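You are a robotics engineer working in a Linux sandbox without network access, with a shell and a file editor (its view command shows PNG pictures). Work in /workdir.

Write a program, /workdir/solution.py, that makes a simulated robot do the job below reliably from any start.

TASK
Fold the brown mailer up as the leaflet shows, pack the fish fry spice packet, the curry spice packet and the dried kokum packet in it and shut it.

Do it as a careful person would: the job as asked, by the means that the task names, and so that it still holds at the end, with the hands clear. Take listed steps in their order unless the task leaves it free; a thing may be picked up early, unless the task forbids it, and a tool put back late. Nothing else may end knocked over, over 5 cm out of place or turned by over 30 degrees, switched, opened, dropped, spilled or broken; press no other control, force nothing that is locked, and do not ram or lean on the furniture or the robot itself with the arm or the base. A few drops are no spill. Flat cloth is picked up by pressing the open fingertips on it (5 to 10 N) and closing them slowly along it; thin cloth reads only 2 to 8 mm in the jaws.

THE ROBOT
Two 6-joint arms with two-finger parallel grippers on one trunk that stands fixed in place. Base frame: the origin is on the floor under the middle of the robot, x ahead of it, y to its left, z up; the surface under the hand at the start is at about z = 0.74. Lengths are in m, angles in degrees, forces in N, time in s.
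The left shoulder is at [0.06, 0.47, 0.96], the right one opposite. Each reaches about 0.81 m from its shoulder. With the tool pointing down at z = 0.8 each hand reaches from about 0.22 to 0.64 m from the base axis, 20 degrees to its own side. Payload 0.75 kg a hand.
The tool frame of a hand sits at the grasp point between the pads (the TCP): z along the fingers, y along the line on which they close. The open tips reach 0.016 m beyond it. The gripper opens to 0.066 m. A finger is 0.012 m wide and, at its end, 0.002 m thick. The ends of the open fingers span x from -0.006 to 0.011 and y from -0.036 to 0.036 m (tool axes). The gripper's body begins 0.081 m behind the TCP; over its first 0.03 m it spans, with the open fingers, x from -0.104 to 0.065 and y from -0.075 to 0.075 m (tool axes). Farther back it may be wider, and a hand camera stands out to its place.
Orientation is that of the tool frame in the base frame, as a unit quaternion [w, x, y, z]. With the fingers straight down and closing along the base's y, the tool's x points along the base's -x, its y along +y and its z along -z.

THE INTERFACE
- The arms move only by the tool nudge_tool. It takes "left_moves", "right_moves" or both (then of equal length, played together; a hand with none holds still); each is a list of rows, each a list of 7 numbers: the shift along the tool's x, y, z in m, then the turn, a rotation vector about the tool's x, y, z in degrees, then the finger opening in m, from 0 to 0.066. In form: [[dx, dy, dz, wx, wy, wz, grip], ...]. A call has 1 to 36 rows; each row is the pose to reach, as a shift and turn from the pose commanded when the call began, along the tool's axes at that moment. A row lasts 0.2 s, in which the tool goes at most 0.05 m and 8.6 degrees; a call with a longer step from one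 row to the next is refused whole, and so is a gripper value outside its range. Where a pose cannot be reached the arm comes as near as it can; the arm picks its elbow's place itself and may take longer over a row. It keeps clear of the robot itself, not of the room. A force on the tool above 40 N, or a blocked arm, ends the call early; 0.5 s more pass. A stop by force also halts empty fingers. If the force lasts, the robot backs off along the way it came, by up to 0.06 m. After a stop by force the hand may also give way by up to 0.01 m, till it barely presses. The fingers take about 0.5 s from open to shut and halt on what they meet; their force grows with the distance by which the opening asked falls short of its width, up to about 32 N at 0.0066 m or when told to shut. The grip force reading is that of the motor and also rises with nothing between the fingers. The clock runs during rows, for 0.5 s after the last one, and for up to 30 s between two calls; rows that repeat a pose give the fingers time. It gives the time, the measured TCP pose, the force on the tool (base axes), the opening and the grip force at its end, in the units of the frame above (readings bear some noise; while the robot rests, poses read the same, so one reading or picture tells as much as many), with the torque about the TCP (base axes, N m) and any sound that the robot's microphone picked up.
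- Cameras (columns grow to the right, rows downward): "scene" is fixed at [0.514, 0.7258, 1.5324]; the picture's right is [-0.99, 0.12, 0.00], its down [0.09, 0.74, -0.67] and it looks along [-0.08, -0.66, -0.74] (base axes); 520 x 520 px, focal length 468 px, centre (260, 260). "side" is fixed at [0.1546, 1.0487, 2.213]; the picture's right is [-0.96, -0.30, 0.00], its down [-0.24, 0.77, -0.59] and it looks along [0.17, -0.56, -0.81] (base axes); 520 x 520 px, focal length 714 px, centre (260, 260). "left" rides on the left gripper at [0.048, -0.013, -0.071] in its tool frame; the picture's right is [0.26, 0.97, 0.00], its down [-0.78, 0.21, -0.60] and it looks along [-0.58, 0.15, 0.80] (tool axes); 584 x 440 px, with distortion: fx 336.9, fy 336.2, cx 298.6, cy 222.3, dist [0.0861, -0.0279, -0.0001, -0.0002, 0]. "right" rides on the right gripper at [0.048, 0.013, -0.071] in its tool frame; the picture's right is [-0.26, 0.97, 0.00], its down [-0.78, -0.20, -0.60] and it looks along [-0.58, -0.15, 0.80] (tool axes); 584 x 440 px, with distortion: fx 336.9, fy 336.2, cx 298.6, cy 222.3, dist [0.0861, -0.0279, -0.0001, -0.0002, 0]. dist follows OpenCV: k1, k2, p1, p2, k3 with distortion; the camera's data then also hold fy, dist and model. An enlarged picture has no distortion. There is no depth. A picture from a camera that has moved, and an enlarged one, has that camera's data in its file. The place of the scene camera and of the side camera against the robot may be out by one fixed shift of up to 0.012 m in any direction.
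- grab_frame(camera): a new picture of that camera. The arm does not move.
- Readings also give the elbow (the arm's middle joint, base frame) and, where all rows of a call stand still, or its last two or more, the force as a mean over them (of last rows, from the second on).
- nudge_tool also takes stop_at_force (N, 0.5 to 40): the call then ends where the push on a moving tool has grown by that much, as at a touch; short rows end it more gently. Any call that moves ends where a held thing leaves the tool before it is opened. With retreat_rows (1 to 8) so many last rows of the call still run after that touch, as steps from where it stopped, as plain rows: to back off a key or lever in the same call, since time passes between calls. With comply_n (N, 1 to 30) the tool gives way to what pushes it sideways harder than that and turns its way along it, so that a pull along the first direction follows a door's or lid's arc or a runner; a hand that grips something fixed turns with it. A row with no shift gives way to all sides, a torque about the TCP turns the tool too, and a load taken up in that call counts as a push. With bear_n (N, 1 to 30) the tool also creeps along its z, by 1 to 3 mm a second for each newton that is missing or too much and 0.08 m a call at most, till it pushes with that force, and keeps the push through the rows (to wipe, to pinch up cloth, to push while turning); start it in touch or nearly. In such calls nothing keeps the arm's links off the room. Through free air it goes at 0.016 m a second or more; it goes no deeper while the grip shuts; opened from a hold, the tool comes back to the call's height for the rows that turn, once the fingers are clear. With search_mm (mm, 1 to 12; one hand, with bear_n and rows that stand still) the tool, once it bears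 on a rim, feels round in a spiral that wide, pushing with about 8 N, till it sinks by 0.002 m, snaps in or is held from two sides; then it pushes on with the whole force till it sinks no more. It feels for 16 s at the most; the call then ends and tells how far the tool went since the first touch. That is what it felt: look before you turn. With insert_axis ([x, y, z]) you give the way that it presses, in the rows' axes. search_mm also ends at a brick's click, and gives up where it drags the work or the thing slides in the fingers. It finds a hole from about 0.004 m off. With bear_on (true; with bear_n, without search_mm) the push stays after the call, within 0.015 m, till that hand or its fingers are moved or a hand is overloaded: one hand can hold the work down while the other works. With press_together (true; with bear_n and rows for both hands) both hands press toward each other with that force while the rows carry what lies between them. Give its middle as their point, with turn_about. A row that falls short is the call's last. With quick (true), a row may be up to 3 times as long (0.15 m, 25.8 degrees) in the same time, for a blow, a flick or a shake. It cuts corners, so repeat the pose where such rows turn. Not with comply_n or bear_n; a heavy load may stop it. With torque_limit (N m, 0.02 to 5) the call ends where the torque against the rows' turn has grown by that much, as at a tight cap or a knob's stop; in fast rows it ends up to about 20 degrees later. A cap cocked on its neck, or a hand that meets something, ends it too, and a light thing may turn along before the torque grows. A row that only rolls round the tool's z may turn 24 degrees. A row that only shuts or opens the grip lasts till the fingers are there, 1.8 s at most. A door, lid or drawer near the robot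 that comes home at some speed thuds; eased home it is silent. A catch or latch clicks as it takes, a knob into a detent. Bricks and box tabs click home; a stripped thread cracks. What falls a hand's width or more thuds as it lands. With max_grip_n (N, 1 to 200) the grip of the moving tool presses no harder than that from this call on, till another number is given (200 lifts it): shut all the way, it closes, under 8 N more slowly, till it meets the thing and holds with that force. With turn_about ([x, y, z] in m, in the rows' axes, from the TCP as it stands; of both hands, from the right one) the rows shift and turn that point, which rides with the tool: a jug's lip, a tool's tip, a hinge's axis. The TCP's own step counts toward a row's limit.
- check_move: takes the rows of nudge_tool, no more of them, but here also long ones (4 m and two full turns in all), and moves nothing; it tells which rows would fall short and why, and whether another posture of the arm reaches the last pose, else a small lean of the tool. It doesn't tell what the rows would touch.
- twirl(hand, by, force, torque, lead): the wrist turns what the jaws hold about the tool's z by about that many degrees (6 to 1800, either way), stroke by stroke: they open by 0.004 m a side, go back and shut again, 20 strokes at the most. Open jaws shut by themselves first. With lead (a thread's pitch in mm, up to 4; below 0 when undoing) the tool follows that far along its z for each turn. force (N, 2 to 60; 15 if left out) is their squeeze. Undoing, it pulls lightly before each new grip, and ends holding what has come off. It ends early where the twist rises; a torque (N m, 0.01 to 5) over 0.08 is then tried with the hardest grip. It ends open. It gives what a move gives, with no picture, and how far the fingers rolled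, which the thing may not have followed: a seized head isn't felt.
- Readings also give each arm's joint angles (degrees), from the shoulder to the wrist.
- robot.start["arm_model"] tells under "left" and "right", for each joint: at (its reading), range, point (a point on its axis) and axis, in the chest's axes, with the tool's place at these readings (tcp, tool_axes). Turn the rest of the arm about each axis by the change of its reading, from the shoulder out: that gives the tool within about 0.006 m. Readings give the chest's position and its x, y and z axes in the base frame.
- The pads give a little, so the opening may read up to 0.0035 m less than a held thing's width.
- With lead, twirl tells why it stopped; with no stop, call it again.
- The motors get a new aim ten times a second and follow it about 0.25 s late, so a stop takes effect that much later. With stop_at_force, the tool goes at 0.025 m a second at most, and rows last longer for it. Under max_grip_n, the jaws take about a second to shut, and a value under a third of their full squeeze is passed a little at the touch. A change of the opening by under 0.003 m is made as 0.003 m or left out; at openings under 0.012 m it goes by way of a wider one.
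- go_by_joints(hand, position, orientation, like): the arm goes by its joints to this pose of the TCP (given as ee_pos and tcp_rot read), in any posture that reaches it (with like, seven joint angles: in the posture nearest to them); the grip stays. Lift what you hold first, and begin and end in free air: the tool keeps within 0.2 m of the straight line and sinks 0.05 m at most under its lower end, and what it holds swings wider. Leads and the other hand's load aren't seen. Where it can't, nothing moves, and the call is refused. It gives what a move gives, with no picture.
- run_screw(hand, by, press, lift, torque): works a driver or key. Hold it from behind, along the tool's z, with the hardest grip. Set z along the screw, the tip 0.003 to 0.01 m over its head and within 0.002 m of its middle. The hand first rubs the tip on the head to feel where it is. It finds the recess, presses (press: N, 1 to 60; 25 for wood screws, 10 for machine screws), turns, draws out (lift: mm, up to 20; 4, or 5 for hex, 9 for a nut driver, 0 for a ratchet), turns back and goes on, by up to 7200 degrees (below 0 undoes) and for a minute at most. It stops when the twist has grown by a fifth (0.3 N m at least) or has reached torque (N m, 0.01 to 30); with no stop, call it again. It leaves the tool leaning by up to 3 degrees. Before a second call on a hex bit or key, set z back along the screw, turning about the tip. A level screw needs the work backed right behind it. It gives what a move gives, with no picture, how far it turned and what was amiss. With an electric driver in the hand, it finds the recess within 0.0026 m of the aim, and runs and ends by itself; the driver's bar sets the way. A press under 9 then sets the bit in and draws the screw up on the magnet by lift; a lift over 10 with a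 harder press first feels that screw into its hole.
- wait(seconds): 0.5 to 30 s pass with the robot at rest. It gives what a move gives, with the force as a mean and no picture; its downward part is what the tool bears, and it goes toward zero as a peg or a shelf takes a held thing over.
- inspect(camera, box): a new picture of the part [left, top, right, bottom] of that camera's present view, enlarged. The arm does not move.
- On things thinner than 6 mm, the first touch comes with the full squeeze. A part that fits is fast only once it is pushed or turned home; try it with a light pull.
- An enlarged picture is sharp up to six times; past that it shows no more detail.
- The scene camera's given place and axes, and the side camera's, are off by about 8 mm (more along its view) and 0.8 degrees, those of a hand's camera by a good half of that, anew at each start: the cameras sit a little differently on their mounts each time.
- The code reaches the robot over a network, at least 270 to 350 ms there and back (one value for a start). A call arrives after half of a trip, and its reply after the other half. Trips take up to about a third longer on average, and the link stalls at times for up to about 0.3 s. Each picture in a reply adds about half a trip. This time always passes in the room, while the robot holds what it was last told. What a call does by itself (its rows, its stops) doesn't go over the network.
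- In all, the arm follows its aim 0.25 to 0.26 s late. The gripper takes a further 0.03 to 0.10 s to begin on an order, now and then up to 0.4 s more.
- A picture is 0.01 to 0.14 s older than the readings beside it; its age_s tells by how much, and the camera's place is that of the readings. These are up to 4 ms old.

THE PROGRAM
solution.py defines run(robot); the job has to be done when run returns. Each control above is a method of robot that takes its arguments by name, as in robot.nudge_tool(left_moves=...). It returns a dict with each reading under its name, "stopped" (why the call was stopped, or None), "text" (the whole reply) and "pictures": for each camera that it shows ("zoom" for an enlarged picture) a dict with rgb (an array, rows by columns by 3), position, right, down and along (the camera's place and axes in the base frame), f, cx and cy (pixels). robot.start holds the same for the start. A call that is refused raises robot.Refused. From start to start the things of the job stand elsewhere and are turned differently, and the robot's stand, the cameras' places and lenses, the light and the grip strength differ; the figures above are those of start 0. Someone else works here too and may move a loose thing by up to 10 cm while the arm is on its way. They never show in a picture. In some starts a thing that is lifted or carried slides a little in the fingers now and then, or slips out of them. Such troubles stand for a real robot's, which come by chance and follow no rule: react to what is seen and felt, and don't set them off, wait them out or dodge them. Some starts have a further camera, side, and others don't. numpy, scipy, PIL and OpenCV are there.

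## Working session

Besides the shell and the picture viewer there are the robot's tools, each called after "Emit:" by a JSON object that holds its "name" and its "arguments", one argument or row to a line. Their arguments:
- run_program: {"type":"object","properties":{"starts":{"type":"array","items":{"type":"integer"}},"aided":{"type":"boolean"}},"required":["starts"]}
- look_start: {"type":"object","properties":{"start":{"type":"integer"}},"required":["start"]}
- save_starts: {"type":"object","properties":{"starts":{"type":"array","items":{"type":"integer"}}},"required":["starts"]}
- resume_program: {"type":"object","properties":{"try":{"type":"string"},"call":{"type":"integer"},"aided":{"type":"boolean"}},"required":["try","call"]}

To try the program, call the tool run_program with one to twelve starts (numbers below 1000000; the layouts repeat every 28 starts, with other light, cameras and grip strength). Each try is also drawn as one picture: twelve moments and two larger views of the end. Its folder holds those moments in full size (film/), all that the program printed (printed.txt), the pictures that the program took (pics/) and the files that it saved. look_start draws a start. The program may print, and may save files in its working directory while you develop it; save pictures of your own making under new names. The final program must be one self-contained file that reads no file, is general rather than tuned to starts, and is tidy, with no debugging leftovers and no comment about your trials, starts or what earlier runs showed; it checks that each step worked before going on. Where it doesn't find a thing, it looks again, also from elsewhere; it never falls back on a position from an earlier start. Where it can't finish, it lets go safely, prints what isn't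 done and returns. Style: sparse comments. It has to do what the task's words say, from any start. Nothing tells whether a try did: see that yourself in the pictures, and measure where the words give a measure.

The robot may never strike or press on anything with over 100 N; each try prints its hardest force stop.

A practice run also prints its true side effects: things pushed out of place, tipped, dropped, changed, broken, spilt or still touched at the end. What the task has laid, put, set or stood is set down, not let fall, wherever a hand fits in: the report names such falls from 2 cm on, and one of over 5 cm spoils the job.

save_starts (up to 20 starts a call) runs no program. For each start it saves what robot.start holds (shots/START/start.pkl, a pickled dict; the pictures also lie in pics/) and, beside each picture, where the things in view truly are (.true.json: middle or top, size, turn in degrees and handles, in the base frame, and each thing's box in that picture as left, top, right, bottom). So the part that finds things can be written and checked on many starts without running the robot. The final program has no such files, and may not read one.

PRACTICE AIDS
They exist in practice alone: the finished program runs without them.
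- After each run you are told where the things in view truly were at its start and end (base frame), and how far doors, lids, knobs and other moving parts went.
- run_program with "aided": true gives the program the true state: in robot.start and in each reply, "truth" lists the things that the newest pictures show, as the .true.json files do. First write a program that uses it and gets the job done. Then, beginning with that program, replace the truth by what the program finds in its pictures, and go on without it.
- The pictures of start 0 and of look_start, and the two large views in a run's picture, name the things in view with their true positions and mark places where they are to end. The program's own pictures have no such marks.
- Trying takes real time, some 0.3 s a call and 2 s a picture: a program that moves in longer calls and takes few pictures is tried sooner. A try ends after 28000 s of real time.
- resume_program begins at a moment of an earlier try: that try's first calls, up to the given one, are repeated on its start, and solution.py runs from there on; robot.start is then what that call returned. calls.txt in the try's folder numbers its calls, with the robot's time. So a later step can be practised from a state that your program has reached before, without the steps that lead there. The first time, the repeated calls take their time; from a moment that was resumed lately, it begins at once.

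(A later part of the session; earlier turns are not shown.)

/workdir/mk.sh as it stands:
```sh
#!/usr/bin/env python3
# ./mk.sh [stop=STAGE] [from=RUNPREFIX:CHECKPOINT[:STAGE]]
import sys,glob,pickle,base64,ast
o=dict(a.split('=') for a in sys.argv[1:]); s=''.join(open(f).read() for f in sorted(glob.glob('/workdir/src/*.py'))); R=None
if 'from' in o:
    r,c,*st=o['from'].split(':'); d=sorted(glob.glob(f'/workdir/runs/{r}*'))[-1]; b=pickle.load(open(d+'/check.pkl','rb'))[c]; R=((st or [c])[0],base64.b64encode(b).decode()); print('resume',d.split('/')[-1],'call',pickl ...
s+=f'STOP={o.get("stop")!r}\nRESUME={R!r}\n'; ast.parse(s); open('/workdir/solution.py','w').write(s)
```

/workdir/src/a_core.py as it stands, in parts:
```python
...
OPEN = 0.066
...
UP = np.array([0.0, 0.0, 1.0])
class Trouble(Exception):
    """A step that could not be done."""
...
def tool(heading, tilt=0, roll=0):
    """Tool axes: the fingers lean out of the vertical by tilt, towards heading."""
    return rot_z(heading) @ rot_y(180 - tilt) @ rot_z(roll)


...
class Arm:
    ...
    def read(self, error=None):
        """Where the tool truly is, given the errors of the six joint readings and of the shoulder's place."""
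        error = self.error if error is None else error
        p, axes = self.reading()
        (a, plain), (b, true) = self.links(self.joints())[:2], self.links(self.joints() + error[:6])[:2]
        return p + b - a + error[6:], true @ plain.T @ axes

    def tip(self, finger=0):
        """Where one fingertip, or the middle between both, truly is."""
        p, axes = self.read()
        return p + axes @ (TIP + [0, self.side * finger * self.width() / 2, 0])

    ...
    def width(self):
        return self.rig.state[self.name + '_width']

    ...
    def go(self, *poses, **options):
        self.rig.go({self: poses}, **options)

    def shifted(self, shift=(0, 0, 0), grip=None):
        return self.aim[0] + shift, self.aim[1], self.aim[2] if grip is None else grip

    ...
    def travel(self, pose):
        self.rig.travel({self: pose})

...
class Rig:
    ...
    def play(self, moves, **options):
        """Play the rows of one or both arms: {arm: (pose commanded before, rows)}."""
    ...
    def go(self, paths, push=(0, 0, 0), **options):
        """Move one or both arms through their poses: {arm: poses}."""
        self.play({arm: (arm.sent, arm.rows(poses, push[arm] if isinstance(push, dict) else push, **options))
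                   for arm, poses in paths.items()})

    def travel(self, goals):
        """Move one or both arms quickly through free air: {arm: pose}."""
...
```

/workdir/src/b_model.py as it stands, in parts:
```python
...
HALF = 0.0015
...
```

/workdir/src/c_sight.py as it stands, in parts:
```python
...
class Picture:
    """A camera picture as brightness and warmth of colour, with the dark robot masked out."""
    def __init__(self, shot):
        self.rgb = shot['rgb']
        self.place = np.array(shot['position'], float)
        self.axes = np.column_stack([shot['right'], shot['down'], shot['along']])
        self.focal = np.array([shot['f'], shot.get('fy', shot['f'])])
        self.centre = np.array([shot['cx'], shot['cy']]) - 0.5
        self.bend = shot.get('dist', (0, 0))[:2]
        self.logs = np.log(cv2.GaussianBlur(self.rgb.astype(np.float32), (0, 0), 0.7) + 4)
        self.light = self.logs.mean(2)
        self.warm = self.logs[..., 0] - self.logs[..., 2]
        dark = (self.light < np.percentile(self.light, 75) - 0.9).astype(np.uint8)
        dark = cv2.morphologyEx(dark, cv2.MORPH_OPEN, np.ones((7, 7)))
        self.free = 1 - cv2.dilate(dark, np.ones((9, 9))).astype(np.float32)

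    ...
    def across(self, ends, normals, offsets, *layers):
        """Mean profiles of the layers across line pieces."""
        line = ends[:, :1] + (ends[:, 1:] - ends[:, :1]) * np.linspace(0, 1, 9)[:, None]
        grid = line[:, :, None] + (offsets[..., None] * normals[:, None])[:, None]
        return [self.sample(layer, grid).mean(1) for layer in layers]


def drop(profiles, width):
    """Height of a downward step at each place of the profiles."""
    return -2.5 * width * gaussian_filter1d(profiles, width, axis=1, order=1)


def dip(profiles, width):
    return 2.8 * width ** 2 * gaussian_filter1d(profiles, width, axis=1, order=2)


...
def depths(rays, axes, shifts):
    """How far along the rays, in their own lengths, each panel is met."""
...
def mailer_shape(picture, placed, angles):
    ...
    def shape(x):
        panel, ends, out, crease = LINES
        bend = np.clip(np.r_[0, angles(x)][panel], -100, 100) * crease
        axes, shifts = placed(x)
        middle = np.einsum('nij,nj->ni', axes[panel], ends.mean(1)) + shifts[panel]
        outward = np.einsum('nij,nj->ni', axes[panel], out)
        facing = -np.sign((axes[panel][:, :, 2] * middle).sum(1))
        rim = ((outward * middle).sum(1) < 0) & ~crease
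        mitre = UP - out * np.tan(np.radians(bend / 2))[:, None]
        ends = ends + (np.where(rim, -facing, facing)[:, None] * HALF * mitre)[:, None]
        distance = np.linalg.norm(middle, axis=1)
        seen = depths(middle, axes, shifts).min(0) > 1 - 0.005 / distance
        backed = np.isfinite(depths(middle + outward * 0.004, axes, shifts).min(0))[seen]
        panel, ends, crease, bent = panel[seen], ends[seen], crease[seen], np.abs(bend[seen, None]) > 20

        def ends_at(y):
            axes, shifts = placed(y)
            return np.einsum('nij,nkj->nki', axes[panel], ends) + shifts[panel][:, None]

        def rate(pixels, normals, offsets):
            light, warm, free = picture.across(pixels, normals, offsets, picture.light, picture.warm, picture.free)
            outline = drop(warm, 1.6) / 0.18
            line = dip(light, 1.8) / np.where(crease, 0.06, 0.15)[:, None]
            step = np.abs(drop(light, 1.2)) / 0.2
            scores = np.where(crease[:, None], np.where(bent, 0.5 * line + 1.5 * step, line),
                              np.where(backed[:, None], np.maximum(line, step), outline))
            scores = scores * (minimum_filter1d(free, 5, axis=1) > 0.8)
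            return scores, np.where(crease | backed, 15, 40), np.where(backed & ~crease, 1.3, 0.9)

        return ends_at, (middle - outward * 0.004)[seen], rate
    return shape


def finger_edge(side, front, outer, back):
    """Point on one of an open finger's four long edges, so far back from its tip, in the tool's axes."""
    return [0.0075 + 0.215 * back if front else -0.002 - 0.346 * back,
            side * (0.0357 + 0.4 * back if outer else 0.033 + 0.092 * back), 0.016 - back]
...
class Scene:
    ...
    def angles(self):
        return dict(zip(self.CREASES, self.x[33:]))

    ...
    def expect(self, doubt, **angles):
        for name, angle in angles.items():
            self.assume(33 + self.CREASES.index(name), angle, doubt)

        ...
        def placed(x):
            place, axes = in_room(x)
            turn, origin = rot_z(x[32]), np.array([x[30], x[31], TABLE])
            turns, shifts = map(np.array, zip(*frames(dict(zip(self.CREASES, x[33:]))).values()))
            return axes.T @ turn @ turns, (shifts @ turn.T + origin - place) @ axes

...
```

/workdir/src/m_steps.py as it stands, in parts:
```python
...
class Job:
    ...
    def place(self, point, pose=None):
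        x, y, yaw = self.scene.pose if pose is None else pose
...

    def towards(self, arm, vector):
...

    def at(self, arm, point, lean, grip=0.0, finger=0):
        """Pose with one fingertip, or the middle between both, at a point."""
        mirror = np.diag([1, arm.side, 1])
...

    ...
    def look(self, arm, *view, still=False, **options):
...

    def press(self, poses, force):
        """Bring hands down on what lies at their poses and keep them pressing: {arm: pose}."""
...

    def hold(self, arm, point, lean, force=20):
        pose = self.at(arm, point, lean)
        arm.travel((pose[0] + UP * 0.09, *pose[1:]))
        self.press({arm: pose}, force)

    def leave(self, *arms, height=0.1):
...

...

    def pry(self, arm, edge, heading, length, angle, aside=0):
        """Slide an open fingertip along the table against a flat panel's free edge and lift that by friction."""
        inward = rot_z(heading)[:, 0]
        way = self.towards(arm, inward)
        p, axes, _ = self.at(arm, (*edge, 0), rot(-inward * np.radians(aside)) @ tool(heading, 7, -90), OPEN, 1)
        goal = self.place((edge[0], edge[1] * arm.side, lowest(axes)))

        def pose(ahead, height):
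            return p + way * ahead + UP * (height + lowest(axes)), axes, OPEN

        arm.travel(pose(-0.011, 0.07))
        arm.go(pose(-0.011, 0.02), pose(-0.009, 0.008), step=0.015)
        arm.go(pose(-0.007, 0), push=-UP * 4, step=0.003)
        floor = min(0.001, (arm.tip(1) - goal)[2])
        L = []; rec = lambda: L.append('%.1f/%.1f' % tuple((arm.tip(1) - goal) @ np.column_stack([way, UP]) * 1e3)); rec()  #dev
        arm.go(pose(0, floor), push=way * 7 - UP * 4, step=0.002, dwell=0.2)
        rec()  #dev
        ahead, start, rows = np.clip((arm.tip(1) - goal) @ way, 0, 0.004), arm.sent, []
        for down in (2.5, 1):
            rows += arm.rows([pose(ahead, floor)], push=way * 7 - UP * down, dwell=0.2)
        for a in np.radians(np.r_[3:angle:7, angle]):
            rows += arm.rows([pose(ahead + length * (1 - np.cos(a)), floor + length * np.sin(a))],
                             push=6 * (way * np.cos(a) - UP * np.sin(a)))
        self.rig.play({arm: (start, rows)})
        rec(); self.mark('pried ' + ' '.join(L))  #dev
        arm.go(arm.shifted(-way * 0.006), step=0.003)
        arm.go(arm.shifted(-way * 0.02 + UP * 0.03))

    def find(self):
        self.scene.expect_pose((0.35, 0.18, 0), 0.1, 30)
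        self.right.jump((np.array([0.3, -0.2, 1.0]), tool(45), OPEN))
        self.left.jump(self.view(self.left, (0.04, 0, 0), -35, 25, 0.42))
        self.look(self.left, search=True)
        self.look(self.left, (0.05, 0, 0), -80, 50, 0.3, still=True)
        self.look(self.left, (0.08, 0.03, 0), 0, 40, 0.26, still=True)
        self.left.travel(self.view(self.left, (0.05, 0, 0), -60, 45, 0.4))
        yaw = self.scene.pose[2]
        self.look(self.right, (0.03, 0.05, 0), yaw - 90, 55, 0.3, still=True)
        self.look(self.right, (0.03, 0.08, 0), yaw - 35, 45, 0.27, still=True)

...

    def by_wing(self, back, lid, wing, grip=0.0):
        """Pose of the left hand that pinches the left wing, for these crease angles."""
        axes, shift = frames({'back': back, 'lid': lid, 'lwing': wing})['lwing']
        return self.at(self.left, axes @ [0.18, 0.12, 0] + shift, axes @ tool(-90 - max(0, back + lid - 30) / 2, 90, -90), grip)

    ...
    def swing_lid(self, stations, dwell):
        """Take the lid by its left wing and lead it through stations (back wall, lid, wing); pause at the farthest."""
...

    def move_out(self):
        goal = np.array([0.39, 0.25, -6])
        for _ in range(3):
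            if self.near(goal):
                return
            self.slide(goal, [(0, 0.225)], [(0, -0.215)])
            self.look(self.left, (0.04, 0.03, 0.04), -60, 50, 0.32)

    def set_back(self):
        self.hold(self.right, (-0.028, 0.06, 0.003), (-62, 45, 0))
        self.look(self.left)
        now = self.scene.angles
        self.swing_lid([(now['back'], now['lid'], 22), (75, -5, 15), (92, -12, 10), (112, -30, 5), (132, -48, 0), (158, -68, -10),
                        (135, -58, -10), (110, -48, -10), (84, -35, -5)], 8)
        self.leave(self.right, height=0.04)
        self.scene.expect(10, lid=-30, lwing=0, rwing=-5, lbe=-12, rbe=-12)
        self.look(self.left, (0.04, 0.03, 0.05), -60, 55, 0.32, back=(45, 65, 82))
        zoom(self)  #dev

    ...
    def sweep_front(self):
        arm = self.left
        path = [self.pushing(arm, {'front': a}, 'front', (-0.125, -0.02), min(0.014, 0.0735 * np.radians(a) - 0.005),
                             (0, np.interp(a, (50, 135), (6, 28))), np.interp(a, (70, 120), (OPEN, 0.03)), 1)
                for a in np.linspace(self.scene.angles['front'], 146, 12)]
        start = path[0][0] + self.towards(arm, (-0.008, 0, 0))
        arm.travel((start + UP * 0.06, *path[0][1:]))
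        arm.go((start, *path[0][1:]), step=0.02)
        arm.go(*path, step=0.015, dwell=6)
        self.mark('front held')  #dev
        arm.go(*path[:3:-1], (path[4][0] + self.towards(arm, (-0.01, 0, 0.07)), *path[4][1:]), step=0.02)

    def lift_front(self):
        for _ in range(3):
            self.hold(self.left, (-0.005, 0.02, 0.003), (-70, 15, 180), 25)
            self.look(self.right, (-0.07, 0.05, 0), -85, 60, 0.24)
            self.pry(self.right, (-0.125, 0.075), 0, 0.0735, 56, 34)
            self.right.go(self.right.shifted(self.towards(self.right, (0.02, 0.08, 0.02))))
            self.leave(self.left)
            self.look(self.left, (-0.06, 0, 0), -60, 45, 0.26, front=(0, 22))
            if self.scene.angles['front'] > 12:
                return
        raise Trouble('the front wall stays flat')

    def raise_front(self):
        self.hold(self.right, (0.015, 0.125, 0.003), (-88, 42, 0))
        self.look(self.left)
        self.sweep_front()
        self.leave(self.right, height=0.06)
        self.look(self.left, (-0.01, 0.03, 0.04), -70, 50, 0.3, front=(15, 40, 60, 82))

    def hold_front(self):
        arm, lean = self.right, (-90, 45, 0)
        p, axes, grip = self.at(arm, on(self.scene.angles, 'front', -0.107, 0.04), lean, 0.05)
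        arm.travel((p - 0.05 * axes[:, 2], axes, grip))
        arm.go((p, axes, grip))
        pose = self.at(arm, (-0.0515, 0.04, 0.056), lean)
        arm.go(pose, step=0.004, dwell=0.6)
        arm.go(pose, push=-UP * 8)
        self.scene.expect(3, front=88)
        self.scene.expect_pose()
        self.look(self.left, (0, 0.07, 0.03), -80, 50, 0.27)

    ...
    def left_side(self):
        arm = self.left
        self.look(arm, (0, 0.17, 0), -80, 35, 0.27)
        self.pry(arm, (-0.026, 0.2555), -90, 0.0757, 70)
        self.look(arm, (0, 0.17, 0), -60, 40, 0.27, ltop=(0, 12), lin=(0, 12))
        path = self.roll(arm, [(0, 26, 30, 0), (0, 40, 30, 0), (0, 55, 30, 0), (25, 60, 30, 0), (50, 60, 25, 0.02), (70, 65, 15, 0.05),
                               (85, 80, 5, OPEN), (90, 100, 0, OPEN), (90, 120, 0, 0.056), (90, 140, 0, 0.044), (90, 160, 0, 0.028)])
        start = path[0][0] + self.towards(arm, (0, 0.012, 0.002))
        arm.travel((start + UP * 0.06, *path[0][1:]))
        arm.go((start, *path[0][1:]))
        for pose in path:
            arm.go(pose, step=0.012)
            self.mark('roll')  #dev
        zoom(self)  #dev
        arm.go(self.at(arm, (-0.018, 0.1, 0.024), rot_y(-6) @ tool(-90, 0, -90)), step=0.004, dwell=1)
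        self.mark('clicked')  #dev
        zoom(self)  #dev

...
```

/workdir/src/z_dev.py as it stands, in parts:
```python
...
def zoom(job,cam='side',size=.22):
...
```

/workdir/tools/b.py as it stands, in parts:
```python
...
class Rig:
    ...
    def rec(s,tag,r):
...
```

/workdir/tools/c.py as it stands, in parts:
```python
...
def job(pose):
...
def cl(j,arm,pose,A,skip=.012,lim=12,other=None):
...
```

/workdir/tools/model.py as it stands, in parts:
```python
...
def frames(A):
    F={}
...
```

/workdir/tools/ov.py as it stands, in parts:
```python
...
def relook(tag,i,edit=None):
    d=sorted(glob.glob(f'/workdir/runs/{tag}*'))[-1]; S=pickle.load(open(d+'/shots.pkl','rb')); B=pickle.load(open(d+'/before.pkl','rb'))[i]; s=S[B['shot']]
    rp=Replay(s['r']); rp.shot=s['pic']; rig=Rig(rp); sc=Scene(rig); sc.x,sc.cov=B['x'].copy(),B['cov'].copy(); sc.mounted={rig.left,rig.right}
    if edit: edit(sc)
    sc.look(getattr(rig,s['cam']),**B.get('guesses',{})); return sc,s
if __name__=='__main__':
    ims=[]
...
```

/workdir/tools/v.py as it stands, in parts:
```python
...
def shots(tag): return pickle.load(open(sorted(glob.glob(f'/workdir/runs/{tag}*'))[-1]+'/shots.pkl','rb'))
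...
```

```bash
cd /workdir && python3 - <<'EOF'
s=open('src/m_steps.py').read()
a=s.index('    def pry('); b=s.index('    def find(')
s=s[:a]+'''    def pry(self, edge, length, angle):
        """Slide an open left fingertip along the table against a flat flap's edge and lift that by friction."""
        arm, way = self.left, self.towards(self.left, (0, -1, 0))
        p, axes, _ = self.at(arm, (*edge, 0), (-90, 7, -90), OPEN, 1)
        goal = self.place((*edge, 0))

        def pose(ahead, height):
            return p + way * ahead + UP * height, axes, OPEN

        arm.travel(pose(-0.011, 0.07))
        arm.go(pose(-0.011, 0.02), pose(-0.009, 0.008), step=0.015)
        arm.go(pose(-0.007, 0), push=-UP * 4, step=0.003)
        floor = min(0.001, (arm.tip(1) - goal)[2])
        L = []; rec = lambda: L.append('%.1f/%.1f' % tuple((arm.tip(1) - goal) @ np.column_stack([way, UP]) * 1e3)); rec()  #dev
        arm.go(pose(0, floor), push=way * 8 - UP * 3.5, step=0.002, dwell=0.2)
        rec()  #dev
        ahead, start, rows = np.clip((arm.tip(1) - goal) @ way, 0, 0.004), arm.sent, []
        for a in np.radians(np.r_[0, 4, 9:angle:8, angle]):
            rows += arm.rows([pose(ahead + length * (1 - np.cos(a)), floor + length * np.sin(a))],
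                             push=7 * (way * np.cos(a) - UP * np.sin(a)))
        self.rig.play({arm: (start, rows)})
        rec(); self.mark('pried ' + ' '.join(L))  #dev
        arm.go(arm.shifted(-way * 0.004 + UP * 0.002), arm.shifted(-way * 0.025 + UP * 0.02))

    def lift_flap(self, creases, edge, length, angle):
        """Pry a flap on the left up until its creases stay bent."""
        view = (*edge, 0), -45, 45, 0.22
        for _ in range(4):
            self.pry(edge, length, angle)
            self.look(self.left, *view, **{name: (0, 24 / len(creases)) for name in creases})
            if sum(self.scene.angles[name] for name in creases) > 15:
                return
        raise Trouble('a flap stays flat on the table')

'''+s[b:]
a=s.index('    def by_wing('); b=s.index('    def move_out(')
s=s[:a]+'''    def by_flap(self, name, point, skew, **angles):
        """Pose of the left hand that pinches a flap on the left, for these crease angles."""
        axes, shift = frames(angles)[name]
        return self.at(self.left, axes @ [*point, 0] + shift, axes @ tool(skew - 90, 90, -90))

    def by_wing(self, *stations):
        return [self.by_flap('lwing', (0.18, 0.12), -max(0, back + lid - 30) / 2, back=back, lid=lid, lwing=wing)
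                for back, lid, wing in stations]

    def lead(self, there, dwell, back):
        """Pinch a flap at the first pose, lead it there, pause, and let it go on the way back."""
        arm, (p, axes, _) = self.left, there[0]
        away = self.towards(arm, (0, 0.045, 0))
        arm.travel((p + away + UP * 0.04, axes, 0.036))
        arm.go((p + away, axes, 0.036), (p, axes, 0.036), step=0.015)
        arm.go((p, axes, 0.0), dwell=0.4)
        self.mark('pinched %.1f' % (arm.width() * 1e3))  #dev
        arm.go(*there[1:], step=0.02, dwell=dwell)
        self.mark('farthest')  #dev
        arm.go(*back, step=0.02)
        arm.go(arm.shifted(grip=0.036))
        arm.go(arm.shifted(self.towards(arm, (0, 0.07, 0.03))))

    def lift_wing(self):
        self.hold(self.right, (0.09, 0.12, 0.003), (-58, 42, 0))
        self.look(self.left)
        self.lift_flap(['lwing'], (0.182, 0.1555), 0.0631, 54)
        self.leave(self.right, height=0.03)

    def raise_back(self):
        self.hold(self.right, (max(-0.01, 0.305 - self.scene.pose[0]), 0.05, 0.003), (-50, 42, 0))
        self.look(self.left)
        self.lead(self.by_wing((0, 0, 45), (20, 7, 40), (45, 7, 30), (70, 3, 20), (100, -10, 10)), 2,
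                  self.by_wing((70, -5, 15), (50, -3, 20)))
        self.leave(self.right)
        self.scene.expect(8, lid=-3, lwing=10)
        self.look(self.left, (0.06, 0.03, 0.04), -60, 50, 0.32, back=(0, 25, 45))

'''+s[b:]
s=s.replace('''        self.swing_lid([(now['back'], now['lid'], 22), (75, -5, 15), (92, -12, 10), (112, -30, 5), (132, -48, 0), (158, -68, -10),
                        (135, -58, -10), (110, -48, -10), (84, -35, -5)], 8)
''','''        self.lead(self.by_wing((now['back'], now['lid'], 22), (75, -5, 15), (92, -12, 10), (112, -30, 5), (132, -48, 0), (158, -68, -10)),
                  8, self.by_wing((135, -58, -10), (110, -48, -10), (84, -35, -5)))
''')
a=s.index('    def lift_front('); b=s.index('    def hold_front(')
s=s[:a]+'''    def lift_front(self):
        def by_ear(*stations):
            return [self.by_flap('lfe', (-0.092, 0.123), 0.6 * front, front=front, lfe=ear) for front, ear in stations]

        self.hold(self.right, (0.022, 0.093, 0.003), (-76, 45, 0))
        self.look(self.left, (-0.06, 0.1, 0), -60, 40, 0.26)
        self.lift_flap(['lfe'], (-0.085, 0.148), 0.048, 66)
        self.lead(by_ear((0, 50), (25, 50), (50, 45), (80, 35)), 1, by_ear((55, 30), (38, 28)))
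        self.scene.expect(8, lfe=22)
        self.look(self.left, (-0.06, 0.03, 0.02), -70, 45, 0.26, front=(0, 20, 40))

    def raise_front(self):
        self.sweep_front()
        self.leave(self.right, height=0.002)
        self.right.go(self.right.shifted(self.towards(self.right, (0, 0.09, 0.06))))
        self.scene.expect(15, lfe=-10, rfe=-15)
        self.look(self.left, (-0.01, 0.03, 0.04), -70, 50, 0.3, front=(15, 40, 60, 82))
        zoom(self)  #dev

'''+s[b:]
s=s.replace("def hold(self, arm, point, lean, force=20)","def hold(self, arm, point, lean, force=18)")
s=s.replace('''        self.pry(arm, (-0.026, 0.2555), -90, 0.0757, 70)
        self.look(arm, (0, 0.17, 0), -60, 40, 0.27, ltop=(0, 12), lin=(0, 12))
''','''        self.lift_flap(['ltop', 'lin'], (-0.026, 0.2555), 0.0757, 70)
''')
open('src/m_steps.py','w').write(s)
EOF
./mk.sh && python3 tools/dry.py 23 && ./mk.sh from=026_start23:raise_front:lift_front
```

```text
23 119 calls 263 s  16x LEAN right 4.5 45.0 [0.33 0.2  0.75]
resume 026_start23 call 75
```

Emit:
{"name": "resume_program", "arguments": {
  "try": "026_start23",
  "call": 75,
  "aided": true
}}

```text
start 23: the program ran to its end; ended at 200 s after 37 calls; force stops 0; side effects: spice mailer is still touched; picture: runs/031_start23/film.png
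truly, at the start (base frame, m): brown mailer middle [0.397, 0.313, 0.741], turned -111.0 degrees; fish fry spice packet middle [0.327, -0.259, 0.752], turned 6.0 degrees; brown mailer inside top [0.4, 0.312, 0.743], turned -111.0 degrees; curry spice packet middle [0.322, -0.164, 0.752], turned -1.0 degrees; dried kokum packet middle [0.317, -0.069, 0.752], turned 5.0 degrees; narrow parcel tray middle [0.322, -0.164, 0.745], turned 3.0 degrees; brown mailer right front ear middle [0.272, 0.23, 0.741], turned to -0.0 degrees (shut 90.0, open 0.0); brown mailer right outer wall middle [0.347, 0.183, 0.741], turned to -0.0 degrees (shut 90.0, open 0.0); brown mailer right inner wall middle [0.319, 0.109, 0.741], turned to 0.0 degrees (shut 90.0, open 0.0); brown mailer front wall middle [0.315, 0.345, 0.741], turned to -0.0 degrees (shut 90.0, open 0.0); brown mailer right wall top middle [0.332, 0.145, 0.741], turned to 0.0 degrees (shut 90.0, open 0.0); brown mailer right back ear middle [0.434, 0.168, 0.741], turned to 0.0 degrees (shut 90.0, open 0.0); brown mailer back wall middle [0.479, 0.282, 0.741], turned to -0.0 degrees (shut 90.0, open 0.0); brown mailer left front ear middle [0.359, 0.459, 0.741], turned to -0.0 degrees (shut 90.0, open 0.0); brown mailer right lid wing middle [0.516, 0.141, 0.741], turned to 0.0 degrees (shut 90.0, open 0.0); brown mailer left outer wall middle [0.446, 0.444, 0.741], turned to -0.0 degrees (shut 90.0, open 0.0)
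truly, at the end (base frame, m): brown mailer middle [0.389, 0.245, 0.742], turned -95.0 degrees; fish fry spice packet middle [0.326, -0.259, 0.752], turned 6.0 degrees; brown mailer inside top [0.393, 0.245, 0.743], turned -95.0 degrees; curry spice packet middle [0.322, -0.164, 0.752], turned -1.0 degrees; dried kokum packet middle [0.317, -0.07, 0.752], turned 5.0 degrees; brown mailer right outer wall middle [0.376, 0.106, 0.742], turned to 0.8 degrees (shut 90.0, open 0.0); brown mailer right back ear middle [0.443, 0.118, 0.775], turned to -18.0 degrees (shut 90.0, open 0.0); brown mailer right wall top middle [0.373, 0.066, 0.742], turned to -0.2 degrees (shut 90.0, open 0.0); brown mailer right front ear middle [0.292, 0.131, 0.742], turned to 1.3 degrees (shut 90.0, open 0.0); brown mailer back wall middle [0.447, 0.24, 0.778], turned to 79.7 degrees (shut 90.0, open 0.0); brown mailer right inner wall middle [0.369, 0.028, 0.743], turned to -0.0 degrees (shut 90.0, open 0.0); brown mailer right lid wing middle [0.479, 0.118, 0.846], turned to -10.1 degrees (shut 90.0, open 0.0); brown mailer left front ear middle [0.314, 0.371, 0.755], turned to 35.4 degrees (shut 90.0, open 0.0); brown mailer front wall middle [0.302, 0.253, 0.742], turned to 0.6 degrees (shut 90.0, open 0.0); brown mailer lid middle [0.487, 0.236, 0.85], turned to -32.3 degrees (shut 90.0, open 0.0); brown mailer left inner wall middle [0.409, 0.463, 0.742], turned to 0.3 degrees (shut 90.0, open 0.0)
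truly, parts that move: brown mailer right front ear turns from 90 (shut) to 0 (open) degrees: -0 at the start, -0 to 2.4 on the way, 1.3 at the end; brown mailer right outer wall turns from 90 (shut) to 0 (open) degrees: -0 at the start, -0 to 3.2 on the way, 0.8 at the end; brown mailer right inner wall turns from 90 (shut) to 0 (open) degrees: 0 at the start, 0 to 0 on the way, -0 at the end; brown mailer front wall turns from 90 (shut) to 0 (open) degrees: -0 at the start, -0 to 0.7 on the way, 0.6 at the end; brown mailer right wall top turns from 90 (shut) to 0 (open) degrees: 0 at the start, -0.2 to 0 on the way, -0.2 at the end; brown mailer right back ear turns from 90 (shut) to 0 (open) degrees: 0 at the start, -18 to 0 on the way, -18 at the end; brown mailer back wall turns from 90 (shut) to 0 (open) degrees: -0 at the start, -0 to 80.9 on the way, 79.7 at the end; brown mailer left front ear turns from 90 (shut) to 0 (open) degrees: -0 at the start, -0 to 68.2 on the way, 35.4 at the end
FAILED Trouble('a flap stays flat on the table')
```

```bash
cd /workdir && ./nt
```

```text
== 031_start23
75 134s >> lift_front
80 look l 112 3 1 .8 back=82(81) lid=-35(-32) lbe=-20 lwing=12? rbe=-20(-18) rwing=-10(-10)
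85 pried -8.3/-.2 -4.5/.3 27.5/43.5 | 389 245 -1 -5/0 back=81 lfe=64 rbe=-18 rwing=-10
88 look l 81/81 5 0 .3 back=83(81) lid=-35(-32) lfe=5(30)? lbe=-20 lwing=16? rbe=-19(-18)? rwing=-9(-10)
93 pried -8.1/-.2 -3.2/-.1 29.2/42.6 | 389 245 4 -5/2 back=81 lfe=64 rbe=-18 rfe=2 rout=3 rwing=-10
96 look l 81/80 5 1 .3 back=83(80) lid=-38(-32) lfe=9(32)? lbe=-19 lwing=4? rbe=-18(-18)? rwing=-9(-10)
101 pried -8.1/-.1 10.4/.5 33.1/42.6 | 389 245 4 -5/3 back=80 lfe=68 rbe=-18 rfe=2 rout=3 rwing=-10
104 look l 89/86 5 1 .3 back=82(80) lid=-36(-32) lfe=6(34)? lbe=-19 lwing=-3 rbe=-19(-18) rwing=-9(-10)
109 pried -9.0/.2 9.7/.3 33.2/42.3 | 389 245 3 -5/2 back=80 lfe=68 rbe=-18 rfe=2 rout=3 rwing=-10
112 look l 80/78 5 -0 .7 back=82(80) lid=-36(-32) lfe=5(35)? lbe=-19 lwing=-5 rbe=-19(-18) rwing=-9(-10)
FAILED Trouble('a flap stays flat on the table') [('lift_front', 891), ('lift_flap', 785)]
```

```bash
cd /workdir && ./lg 1 026 | awk '/^## 63/,/^## 74/' | cut -c1-130; ./lg 1 023_start23 | awk '/^## 35 55s/,/^## 45/' | cut -c1-130; python3 tools/ov.py 031 1
```

```text
## 63 look l 113 3 1 .5 back=37(37) lwing=19?
64 109s l [561 408 877] [-1 1 2] F [-4 -1 1] w39.7 | 392 246 -1 -7/0 back=37 lwing=20
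65 111s l [556 362 836] [0 0 1] F [4 1 -3] w39.7 | 392 246 -1 -7/0 back=37 lwing=20
66 113s l [556 362 836] [0 0 1] F [2 1 0] w1.9 | 393 246 -1 -7/0 back=37 lwing=22
## 66 pinched | 393 246 -1 -7/0 back=37 lwing=22
67 121s l [403 381 845] [2 2 10] F [-2 4 18] w2.2 | 391 247 -1 -6/0 back=148 lbe=-33 lid=-59 lwing=-12 rbe=-33 rwing=-22
68 125s l [402 381 843] [2 2 9] F [-2 3 17] w2.2 | 391 247 -1 -6/0 back=150 lbe=-38 lid=-60 lwing=-12 rbe=-38 rwing=-23
## 68 farthest | 391 247 -1 -6/0 back=150 lbe=-38 lid=-60 lwing=-12 rbe=-38 rwing=-23
69 128s l [510 372 857] [-2 3 0] F [-4 -2 1] w1.9 | 391 247 -1 -6/0 back=82 lbe=-18 lid=-33 lwing=-5 rbe=-18
70 129s l [512 371 858] [0 2 1] F [-1 0 1] w40.0 | 391 247 -1 -6/0 back=81 lbe=-18 lid=-32 lwing=-3 rbe=-18
71 130s l [521 441 888] [1 2 0] F [-3 -1 2] w40.0 | 391 247 -1 -6/0 back=81 lbe=-18 lid=-32 lwing=-3 rbe=-18 rwing=-10
72 132s r [351 181 801] [-1 -1 -1] F [2 4 -2] w0.0 | 390 246 -1 -6/0 back=81 lbe=-18 lid=-32 lwing=-3 rbe=-18 rwing=-10
73 134s l [342 435 929] [-1 2 -2] F [3 1 -1] w65.9 | 390 246 -1 -6/0 back=81 lid=-32 lwing=-3 rbe=-18 rwing=-10
## 74 look l 62/132/134 2 -1 .8 back=81(81) lid=-32(-32) lbe=-21 lwing=4(-3)? rbe=-19(-18) rwing=-9(-10)
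## 35 55s >> raise_back
36 57s l [518 421 813] [1 2 0] F [-4 -1 0] w39.7 | 332 251 -1 0/0 lwing=23
37 59s l [517 375 772] [0 1 0] F [4 1 -3] w39.7 | 332 251 -1 0/0 lwing=25
38 61s l [517 375 772] [0 1 0] F [3 0 0] w1.9 | 332 251 -1 0/0 lwing=44
## 38 pinched | 332 251 -1 0/0 lwing=44
39 66s l [368 387 879] [2 5 0] F [5 3 -5] w2.2 | 329 252 -1 1/0 back=90 lwing=11
## 39 farthest | 329 252 -1 1/0 back=90 lwing=11
40 68s l [461 388 850] [-2 5 -2] F [-4 1 0] w1.9 | 330 251 -1 1/0 back=46 lid=2 lwing=20
41 70s l [464 383 852] [1 -1 0] F [-3 0 1] w40.0 | 330 251 -1 0/0 back=41 lwing=20
42 71s l [464 454 883] [0 1 1] F [0 0 -2] w40.0 | 330 251 -1 0/0 back=41 lwing=20
LEAN right 2.0 38.0 [.32 .2 .75]
LEAN right 1.5 37.0 [.32 .2 .75]
43 73s r [316 192 866] [0 -1 4] F [0 1 -2] w0.0 | 328 245 -1 0/0 back=40 lwing=20
44 75s l [284 416 935] [-3 -3 -2] F [3 1 1] w65.9 | 328 245 -1 0/0 back=40
## 45 look l 48/106/108 4 0 1.0 back=41(40) lwing=11?
88 81 [ 0.3937  0.2452 -4.7063] {'back': 83, 'lid': -35, 'lfe': 5, 'lbe': -20, 'lwing': 16, 'rbe': -19, 'rwing': -9}
```

View /workdir/view/m1.png

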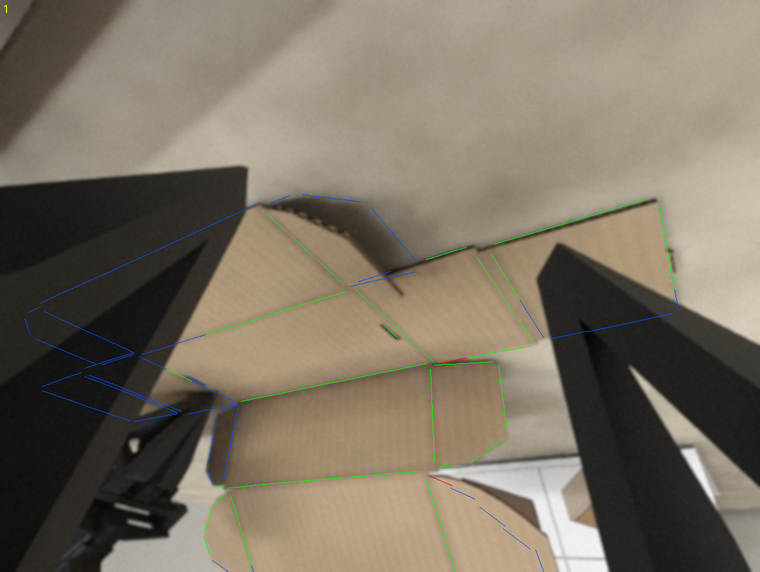

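```bash
cd /workdir && cat > /tmp/t.py <<'EOF'
exec(open('/workdir/tools/c.py').read())
j=job((.39,.25,-6)); A=dict(back=40,lid=0,lwing=20)
for pt,lean in(((.02,.06,.006),(-85,46,0)),((.02,.065,.006),(-78,46,0))):
    h=j.at(j.right,pt,lean)
    for f in(60,75): print(pt,lean,f,cl(j,j.right,h,dict(A,front=f)))
for pt,lean in(((-.028,.06,.006),(-62,45,0)),((-.028,.06,.006),(-70,45,0))):
    h=j.at(j.right,pt,lean)
    for b,l in((40,0),(90,-10),(130,-45),(152,-62)): print(pt,lean,b,cl(j,j.right,h,dict(A,front=34,back=b,lid=l,rbe=-35*(b>140),rwing=-20*(b>140))))
S=shots('031'); 
for s in (S[1],):
    im=s['pic']['rgb']; P=Picture(s['pic']); print(np.percentile(P.light,75),[ (P.light[v,u].round(2),im[v,u]) for u,v in((260,175),(285,195),(245,168),(100,180),(60,300),(520,250),(500,380),(140,370),(110,400))])
EOF
python3 /tmp/t.py
```

```text
(0.02, 0.06, 0.006) (-85, 46, 0) 60 base=7 table=10 | NO IK
(0.02, 0.06, 0.006) (-85, 46, 0) 75 base=7 rfe=3 table=10 | NO IK
(0.02, 0.065, 0.006) (-78, 46, 0) 60 base=7 rfe=10 table=10 | NO IK
(0.02, 0.065, 0.006) (-78, 46, 0) 75 base=7 front=10 rfe=-1 table=10 | NO IK
(-0.028, 0.06, 0.006) (-62, 45, 0) 40 base=7 rfe=-1 table=10 | NO IK
(-0.028, 0.06, 0.006) (-62, 45, 0) 90 base=7 rfe=-1 table=10 | NO IK
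(-0.028, 0.06, 0.006) (-62, 45, 0) 130 base=7 rfe=-1 rwing=-1 table=10 | NO IK
(-0.028, 0.06, 0.006) (-62, 45, 0) 152 base=7 back=7 lid=3 tuck=-1 rfe=-1 rwing=-0 table=10 | NO IK
(-0.028, 0.06, 0.006) (-70, 45, 0) 40 base=7 rfe=-0 table=10 | 46 -5 22 6
(-0.028, 0.06, 0.006) (-70, 45, 0) 90 base=7 rfe=-0 table=10 | 46 -5 22 6
(-0.028, 0.06, 0.006) (-70, 45, 0) 130 base=7 rfe=-0 rwing=-1 table=10 | 46 -5 22 6
(-0.028, 0.06, 0.006) (-70, 45, 0) 152 base=7 back=6 lid=-1 tuck=-1 rfe=-0 rbe=10 rwing=-1 table=10 | 46 -5 22 6
5.0501966 [(np.float32(3.88), array([53, 44, 34], dtype=uint8)), (np.float32(3.92), array([55, 47, 38], dtype=uint8)), (np.float32(4.0), array([59, 49, 37], dtype=uint8)), (np.float32(3.78), array([43, 42, 37], dtype=uint8)), (np.float32(3.24), array([23, 22, 22], dtype=uint8)), (np.float32(4.09), array([60, 56, 53], dtype=uint8)), (np.float32(3.54), array([33, 32, 29], dtype=uint8)), (np.float32(5.11), array([180, 173, 156], dtype=uint8)), (np.float32(3.58), array([27, 26, 24], dtype=uint8))]
```

```bash
cd /workdir && python3 - <<'EOF'
s=open('src/c_sight.py').read()
s=s.replace("        dark = (self.light < np.percentile(self.light, 75) - 0.9).astype(np.uint8)\n",
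"        tint = np.maximum(0, cv2.GaussianBlur(self.warm, (0, 0), 2) - np.percentile(self.warm, 20) - 0.05)\n        dark = (self.light + 3 * tint < np.percentile(self.light, 75) - 0.9).astype(np.uint8)\n")
open('src/c_sight.py','w').write(s)
s=open('src/m_steps.py').read()
s=s.replace("self.hold(self.right, (0.022, 0.093, 0.003), (-76, 45, 0))","self.hold(self.right, (0.018, 0.068, 0.003), (-76, 46, 0))")
s=s.replace("self.lead(by_ear((0, 50), (25, 50), (50, 45), (80, 35)), 1, by_ear((55, 30), (38, 28)))","self.lead(by_ear((0, 50), (25, 50), (50, 45), (68, 35)), 1, by_ear((45, 30), (32, 28)))")
s=s.replace("front=(0, 20, 40))","front=(0, 28))")
s=s.replace("""    def raise_front(self):
        self.sweep_front()""","""    def raise_front(self):
        self.leave(self.right, height=0.01)
        self.press({self.right: self.at(self.right, (0.024, 0.093, 0.003), (-76, 45, 0))}, 18)
        self.look(self.left)
        self.sweep_front()""")
s=s.replace("'front', (-0.125, -0.02), min","'front', (-0.125, -0.025), min")
open('src/m_steps.py','w').write(s)
EOF
python3 tools/ov.py 031 1 2 3 4; ./mk.sh && python3 tools/dry.py 23
```

```text
88 94 [ 0.3939  0.2454 -4.8011] {'back': 83, 'lid': -37, 'lfe': 12, 'lbe': -19, 'rbe': -20, 'rwing': -9}
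96 99 [ 0.3939  0.2462 -4.8521] {'back': 82, 'lid': -38, 'lfe': 32, 'lbe': -20, 'lwing': 6, 'rbe': -21, 'rwing': -9}
104 98 [ 0.3939  0.2458 -4.631 ] {'back': 83, 'lid': -37, 'lbe': -19, 'lwing': -3, 'rbe': -20, 'rwing': -9}
112 103 [ 0.3933  0.2461 -4.5768] {'back': 82, 'lid': -36, 'lfe': 36, 'lbe': -19, 'lwing': -3, 'rbe': -20, 'rwing': -9}
23 122 calls 268 s  23x LEAN right 5.5 -31.0 [0.4  0.18 0.75]
```

View /workdir/view/m1.png

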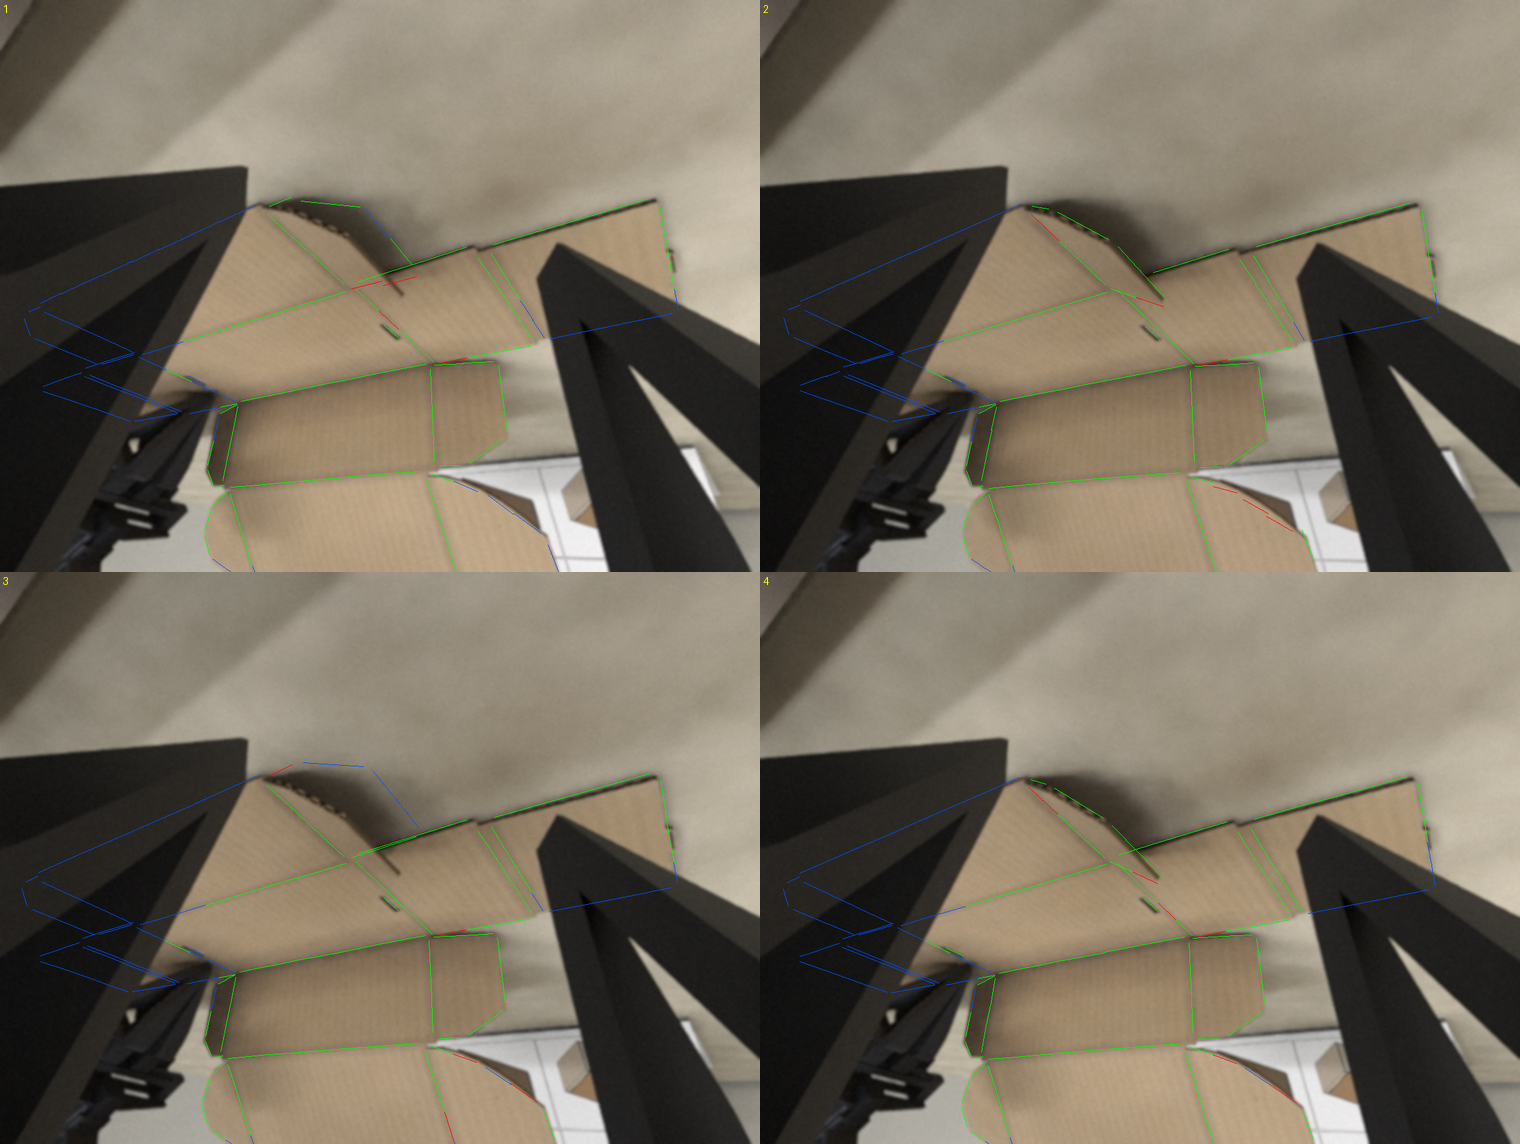

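```bash
cd /workdir && cat > tools/ev.py <<'EOF'
# ev.py RUN... : refit every recorded look with the present code; print misses against the truth
exec(open('/workdir/tools/ov.py').read().split("if __name__")[0])
def one(a):
    tag,i=a; d=sorted(glob.glob(f'/workdir/runs/{tag}*'))[-1]
    def edit(sc):
        T=pickle.load(open(d+'/shots.pkl','rb'))[pickle.load(open(d+'/before.pkl','rb'))[i]['shot']]['T']; sd=np.sqrt(np.diag(sc.cov))
        for k,n in enumerate(sc.CREASES):
            if n in T and abs(sc.x[33+k]-T[n]['now'])>2*sd[33+k]+2: sc.x[33+k]=T[n]['now']
    sc,s=relook(tag,i,edit); T=s['T']; sd=dict(zip(sc.CREASES,np.sqrt(np.diag(sc.cov))[33:])); G=pickle.load(open(d+'/before.pkl','rb'))[i].get('guesses',{})
    E={n:(a-T[n]['now'],sd[n]) for n,a in sc.angles.items() if n in T and (sd[n]>.25 or n in G)}
    return tag,i,sc.scores,E,G
if __name__=='__main__':
    from multiprocessing import Pool
    J=[(t,i) for t in sys.argv[1:] for i in range(len(pickle.load(open(sorted(glob.glob(f'/workdir/runs/{t}*'))[-1]+'/before.pkl','rb'))))]
    t0=time.time(); R=Pool(2).map(one,J); A=[]
    for tag,i,sc,E,G in R:
        bad={n:'%+.0f~%.0f'%e for n,e in E.items() if abs(e[0])>6 and (n in G or abs(e[0])>3*e[1])}; A+=[abs(e[0]) for n,e in E.items()]
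        if bad: print(tag,i,sc,list(G),bad)
    print(len(R),'looks, mean score %.0f, angle error mean %.2f median %.2f, %.0f s'%(np.mean([max(r[2]) for r in R]),np.mean(A),np.median(A),time.time()-t0))
EOF
export OMP_NUM_THREADS=1 OPENBLAS_NUM_THREADS=1; python3 tools/ev.py 026 027 029 031 022_start23
python3 - <<'EOF'
s=open('/workdir/src/c_sight.py').read()
a=s.index("        rim = ((outward * middle)"); b=s.index("        return ends_at, (middle")
s=s[:a]+'''        distance = np.linalg.norm(middle, axis=1)
        seen = depths(middle, axes, shifts).min(0) > 1 - 0.005 / distance
        backed = np.isfinite(depths(middle + outward * 0.004, axes, shifts).min(0))
        slant = -(outward * middle).sum(1) / distance * ~crease
        mitre = UP - out * np.tan(np.radians(bend / 2))[:, None]
        pick = np.r_[np.flatnonzero(seen), np.flatnonzero(seen & (slant > 0.25))]
        cut = np.arange(len(pick)) >= seen.sum()
        side = np.where((slant[pick] > 0) & ~cut, -1, 1) * facing[pick]
        ends = ends[pick] + (side[:, None] * HALF * mitre[pick])[:, None]
        panel, crease, backed, bent = panel[pick], crease[pick], backed[pick], np.abs(bend[pick]) > 20

        def ends_at(y):
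            axes, shifts = placed(y)
            return np.einsum('nij,nkj->nki', axes[panel], ends) + shifts[panel][:, None]

        def rate(pixels, normals, offsets):
            light, warm, free = picture.across(pixels, normals, offsets, picture.light, picture.warm, picture.free)
            outline = (1.5 * drop(warm, 1.6) - 0.5 * drop(warm, 4.5)) / 0.18
            line = dip(light, 1.8) / np.where(crease, 0.06, 0.15)[:, None]
            step = drop(light, 1.2) / 0.2
            scores = np.select([kind[:, None] for kind in (cut, crease & bent, crease, backed)],
                               [0.6 * step, 0.5 * line + 1.5 * np.abs(step), line, np.maximum(line, np.abs(step))], outline)
            scores = scores * (minimum_filter1d(free, 5, axis=1) > 0.8)
            return scores, np.where(crease | backed | cut, 15, 40), np.where(backed & ~crease, 1.3, 0.9)

'''+s[b:].replace("(middle - outward * 0.004)[seen]","(middle - outward * 0.004)[pick]")
open('/workdir/src/c_sight.py','w').write(s)
EOF
python3 tools/ev.py 026 027 029 031 022_start23
```

```text
031 1 [94, 94] ['lfe'] {'lfe': '-18~1'}
031 3 [98, 97] ['lfe'] {'lfe': '-35~2'}
32 looks, mean score 106, angle error mean 2.41 median 1.52, 4 s
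32 looks, mean score 103, angle error mean 1.88 median 1.47, 4 s
```

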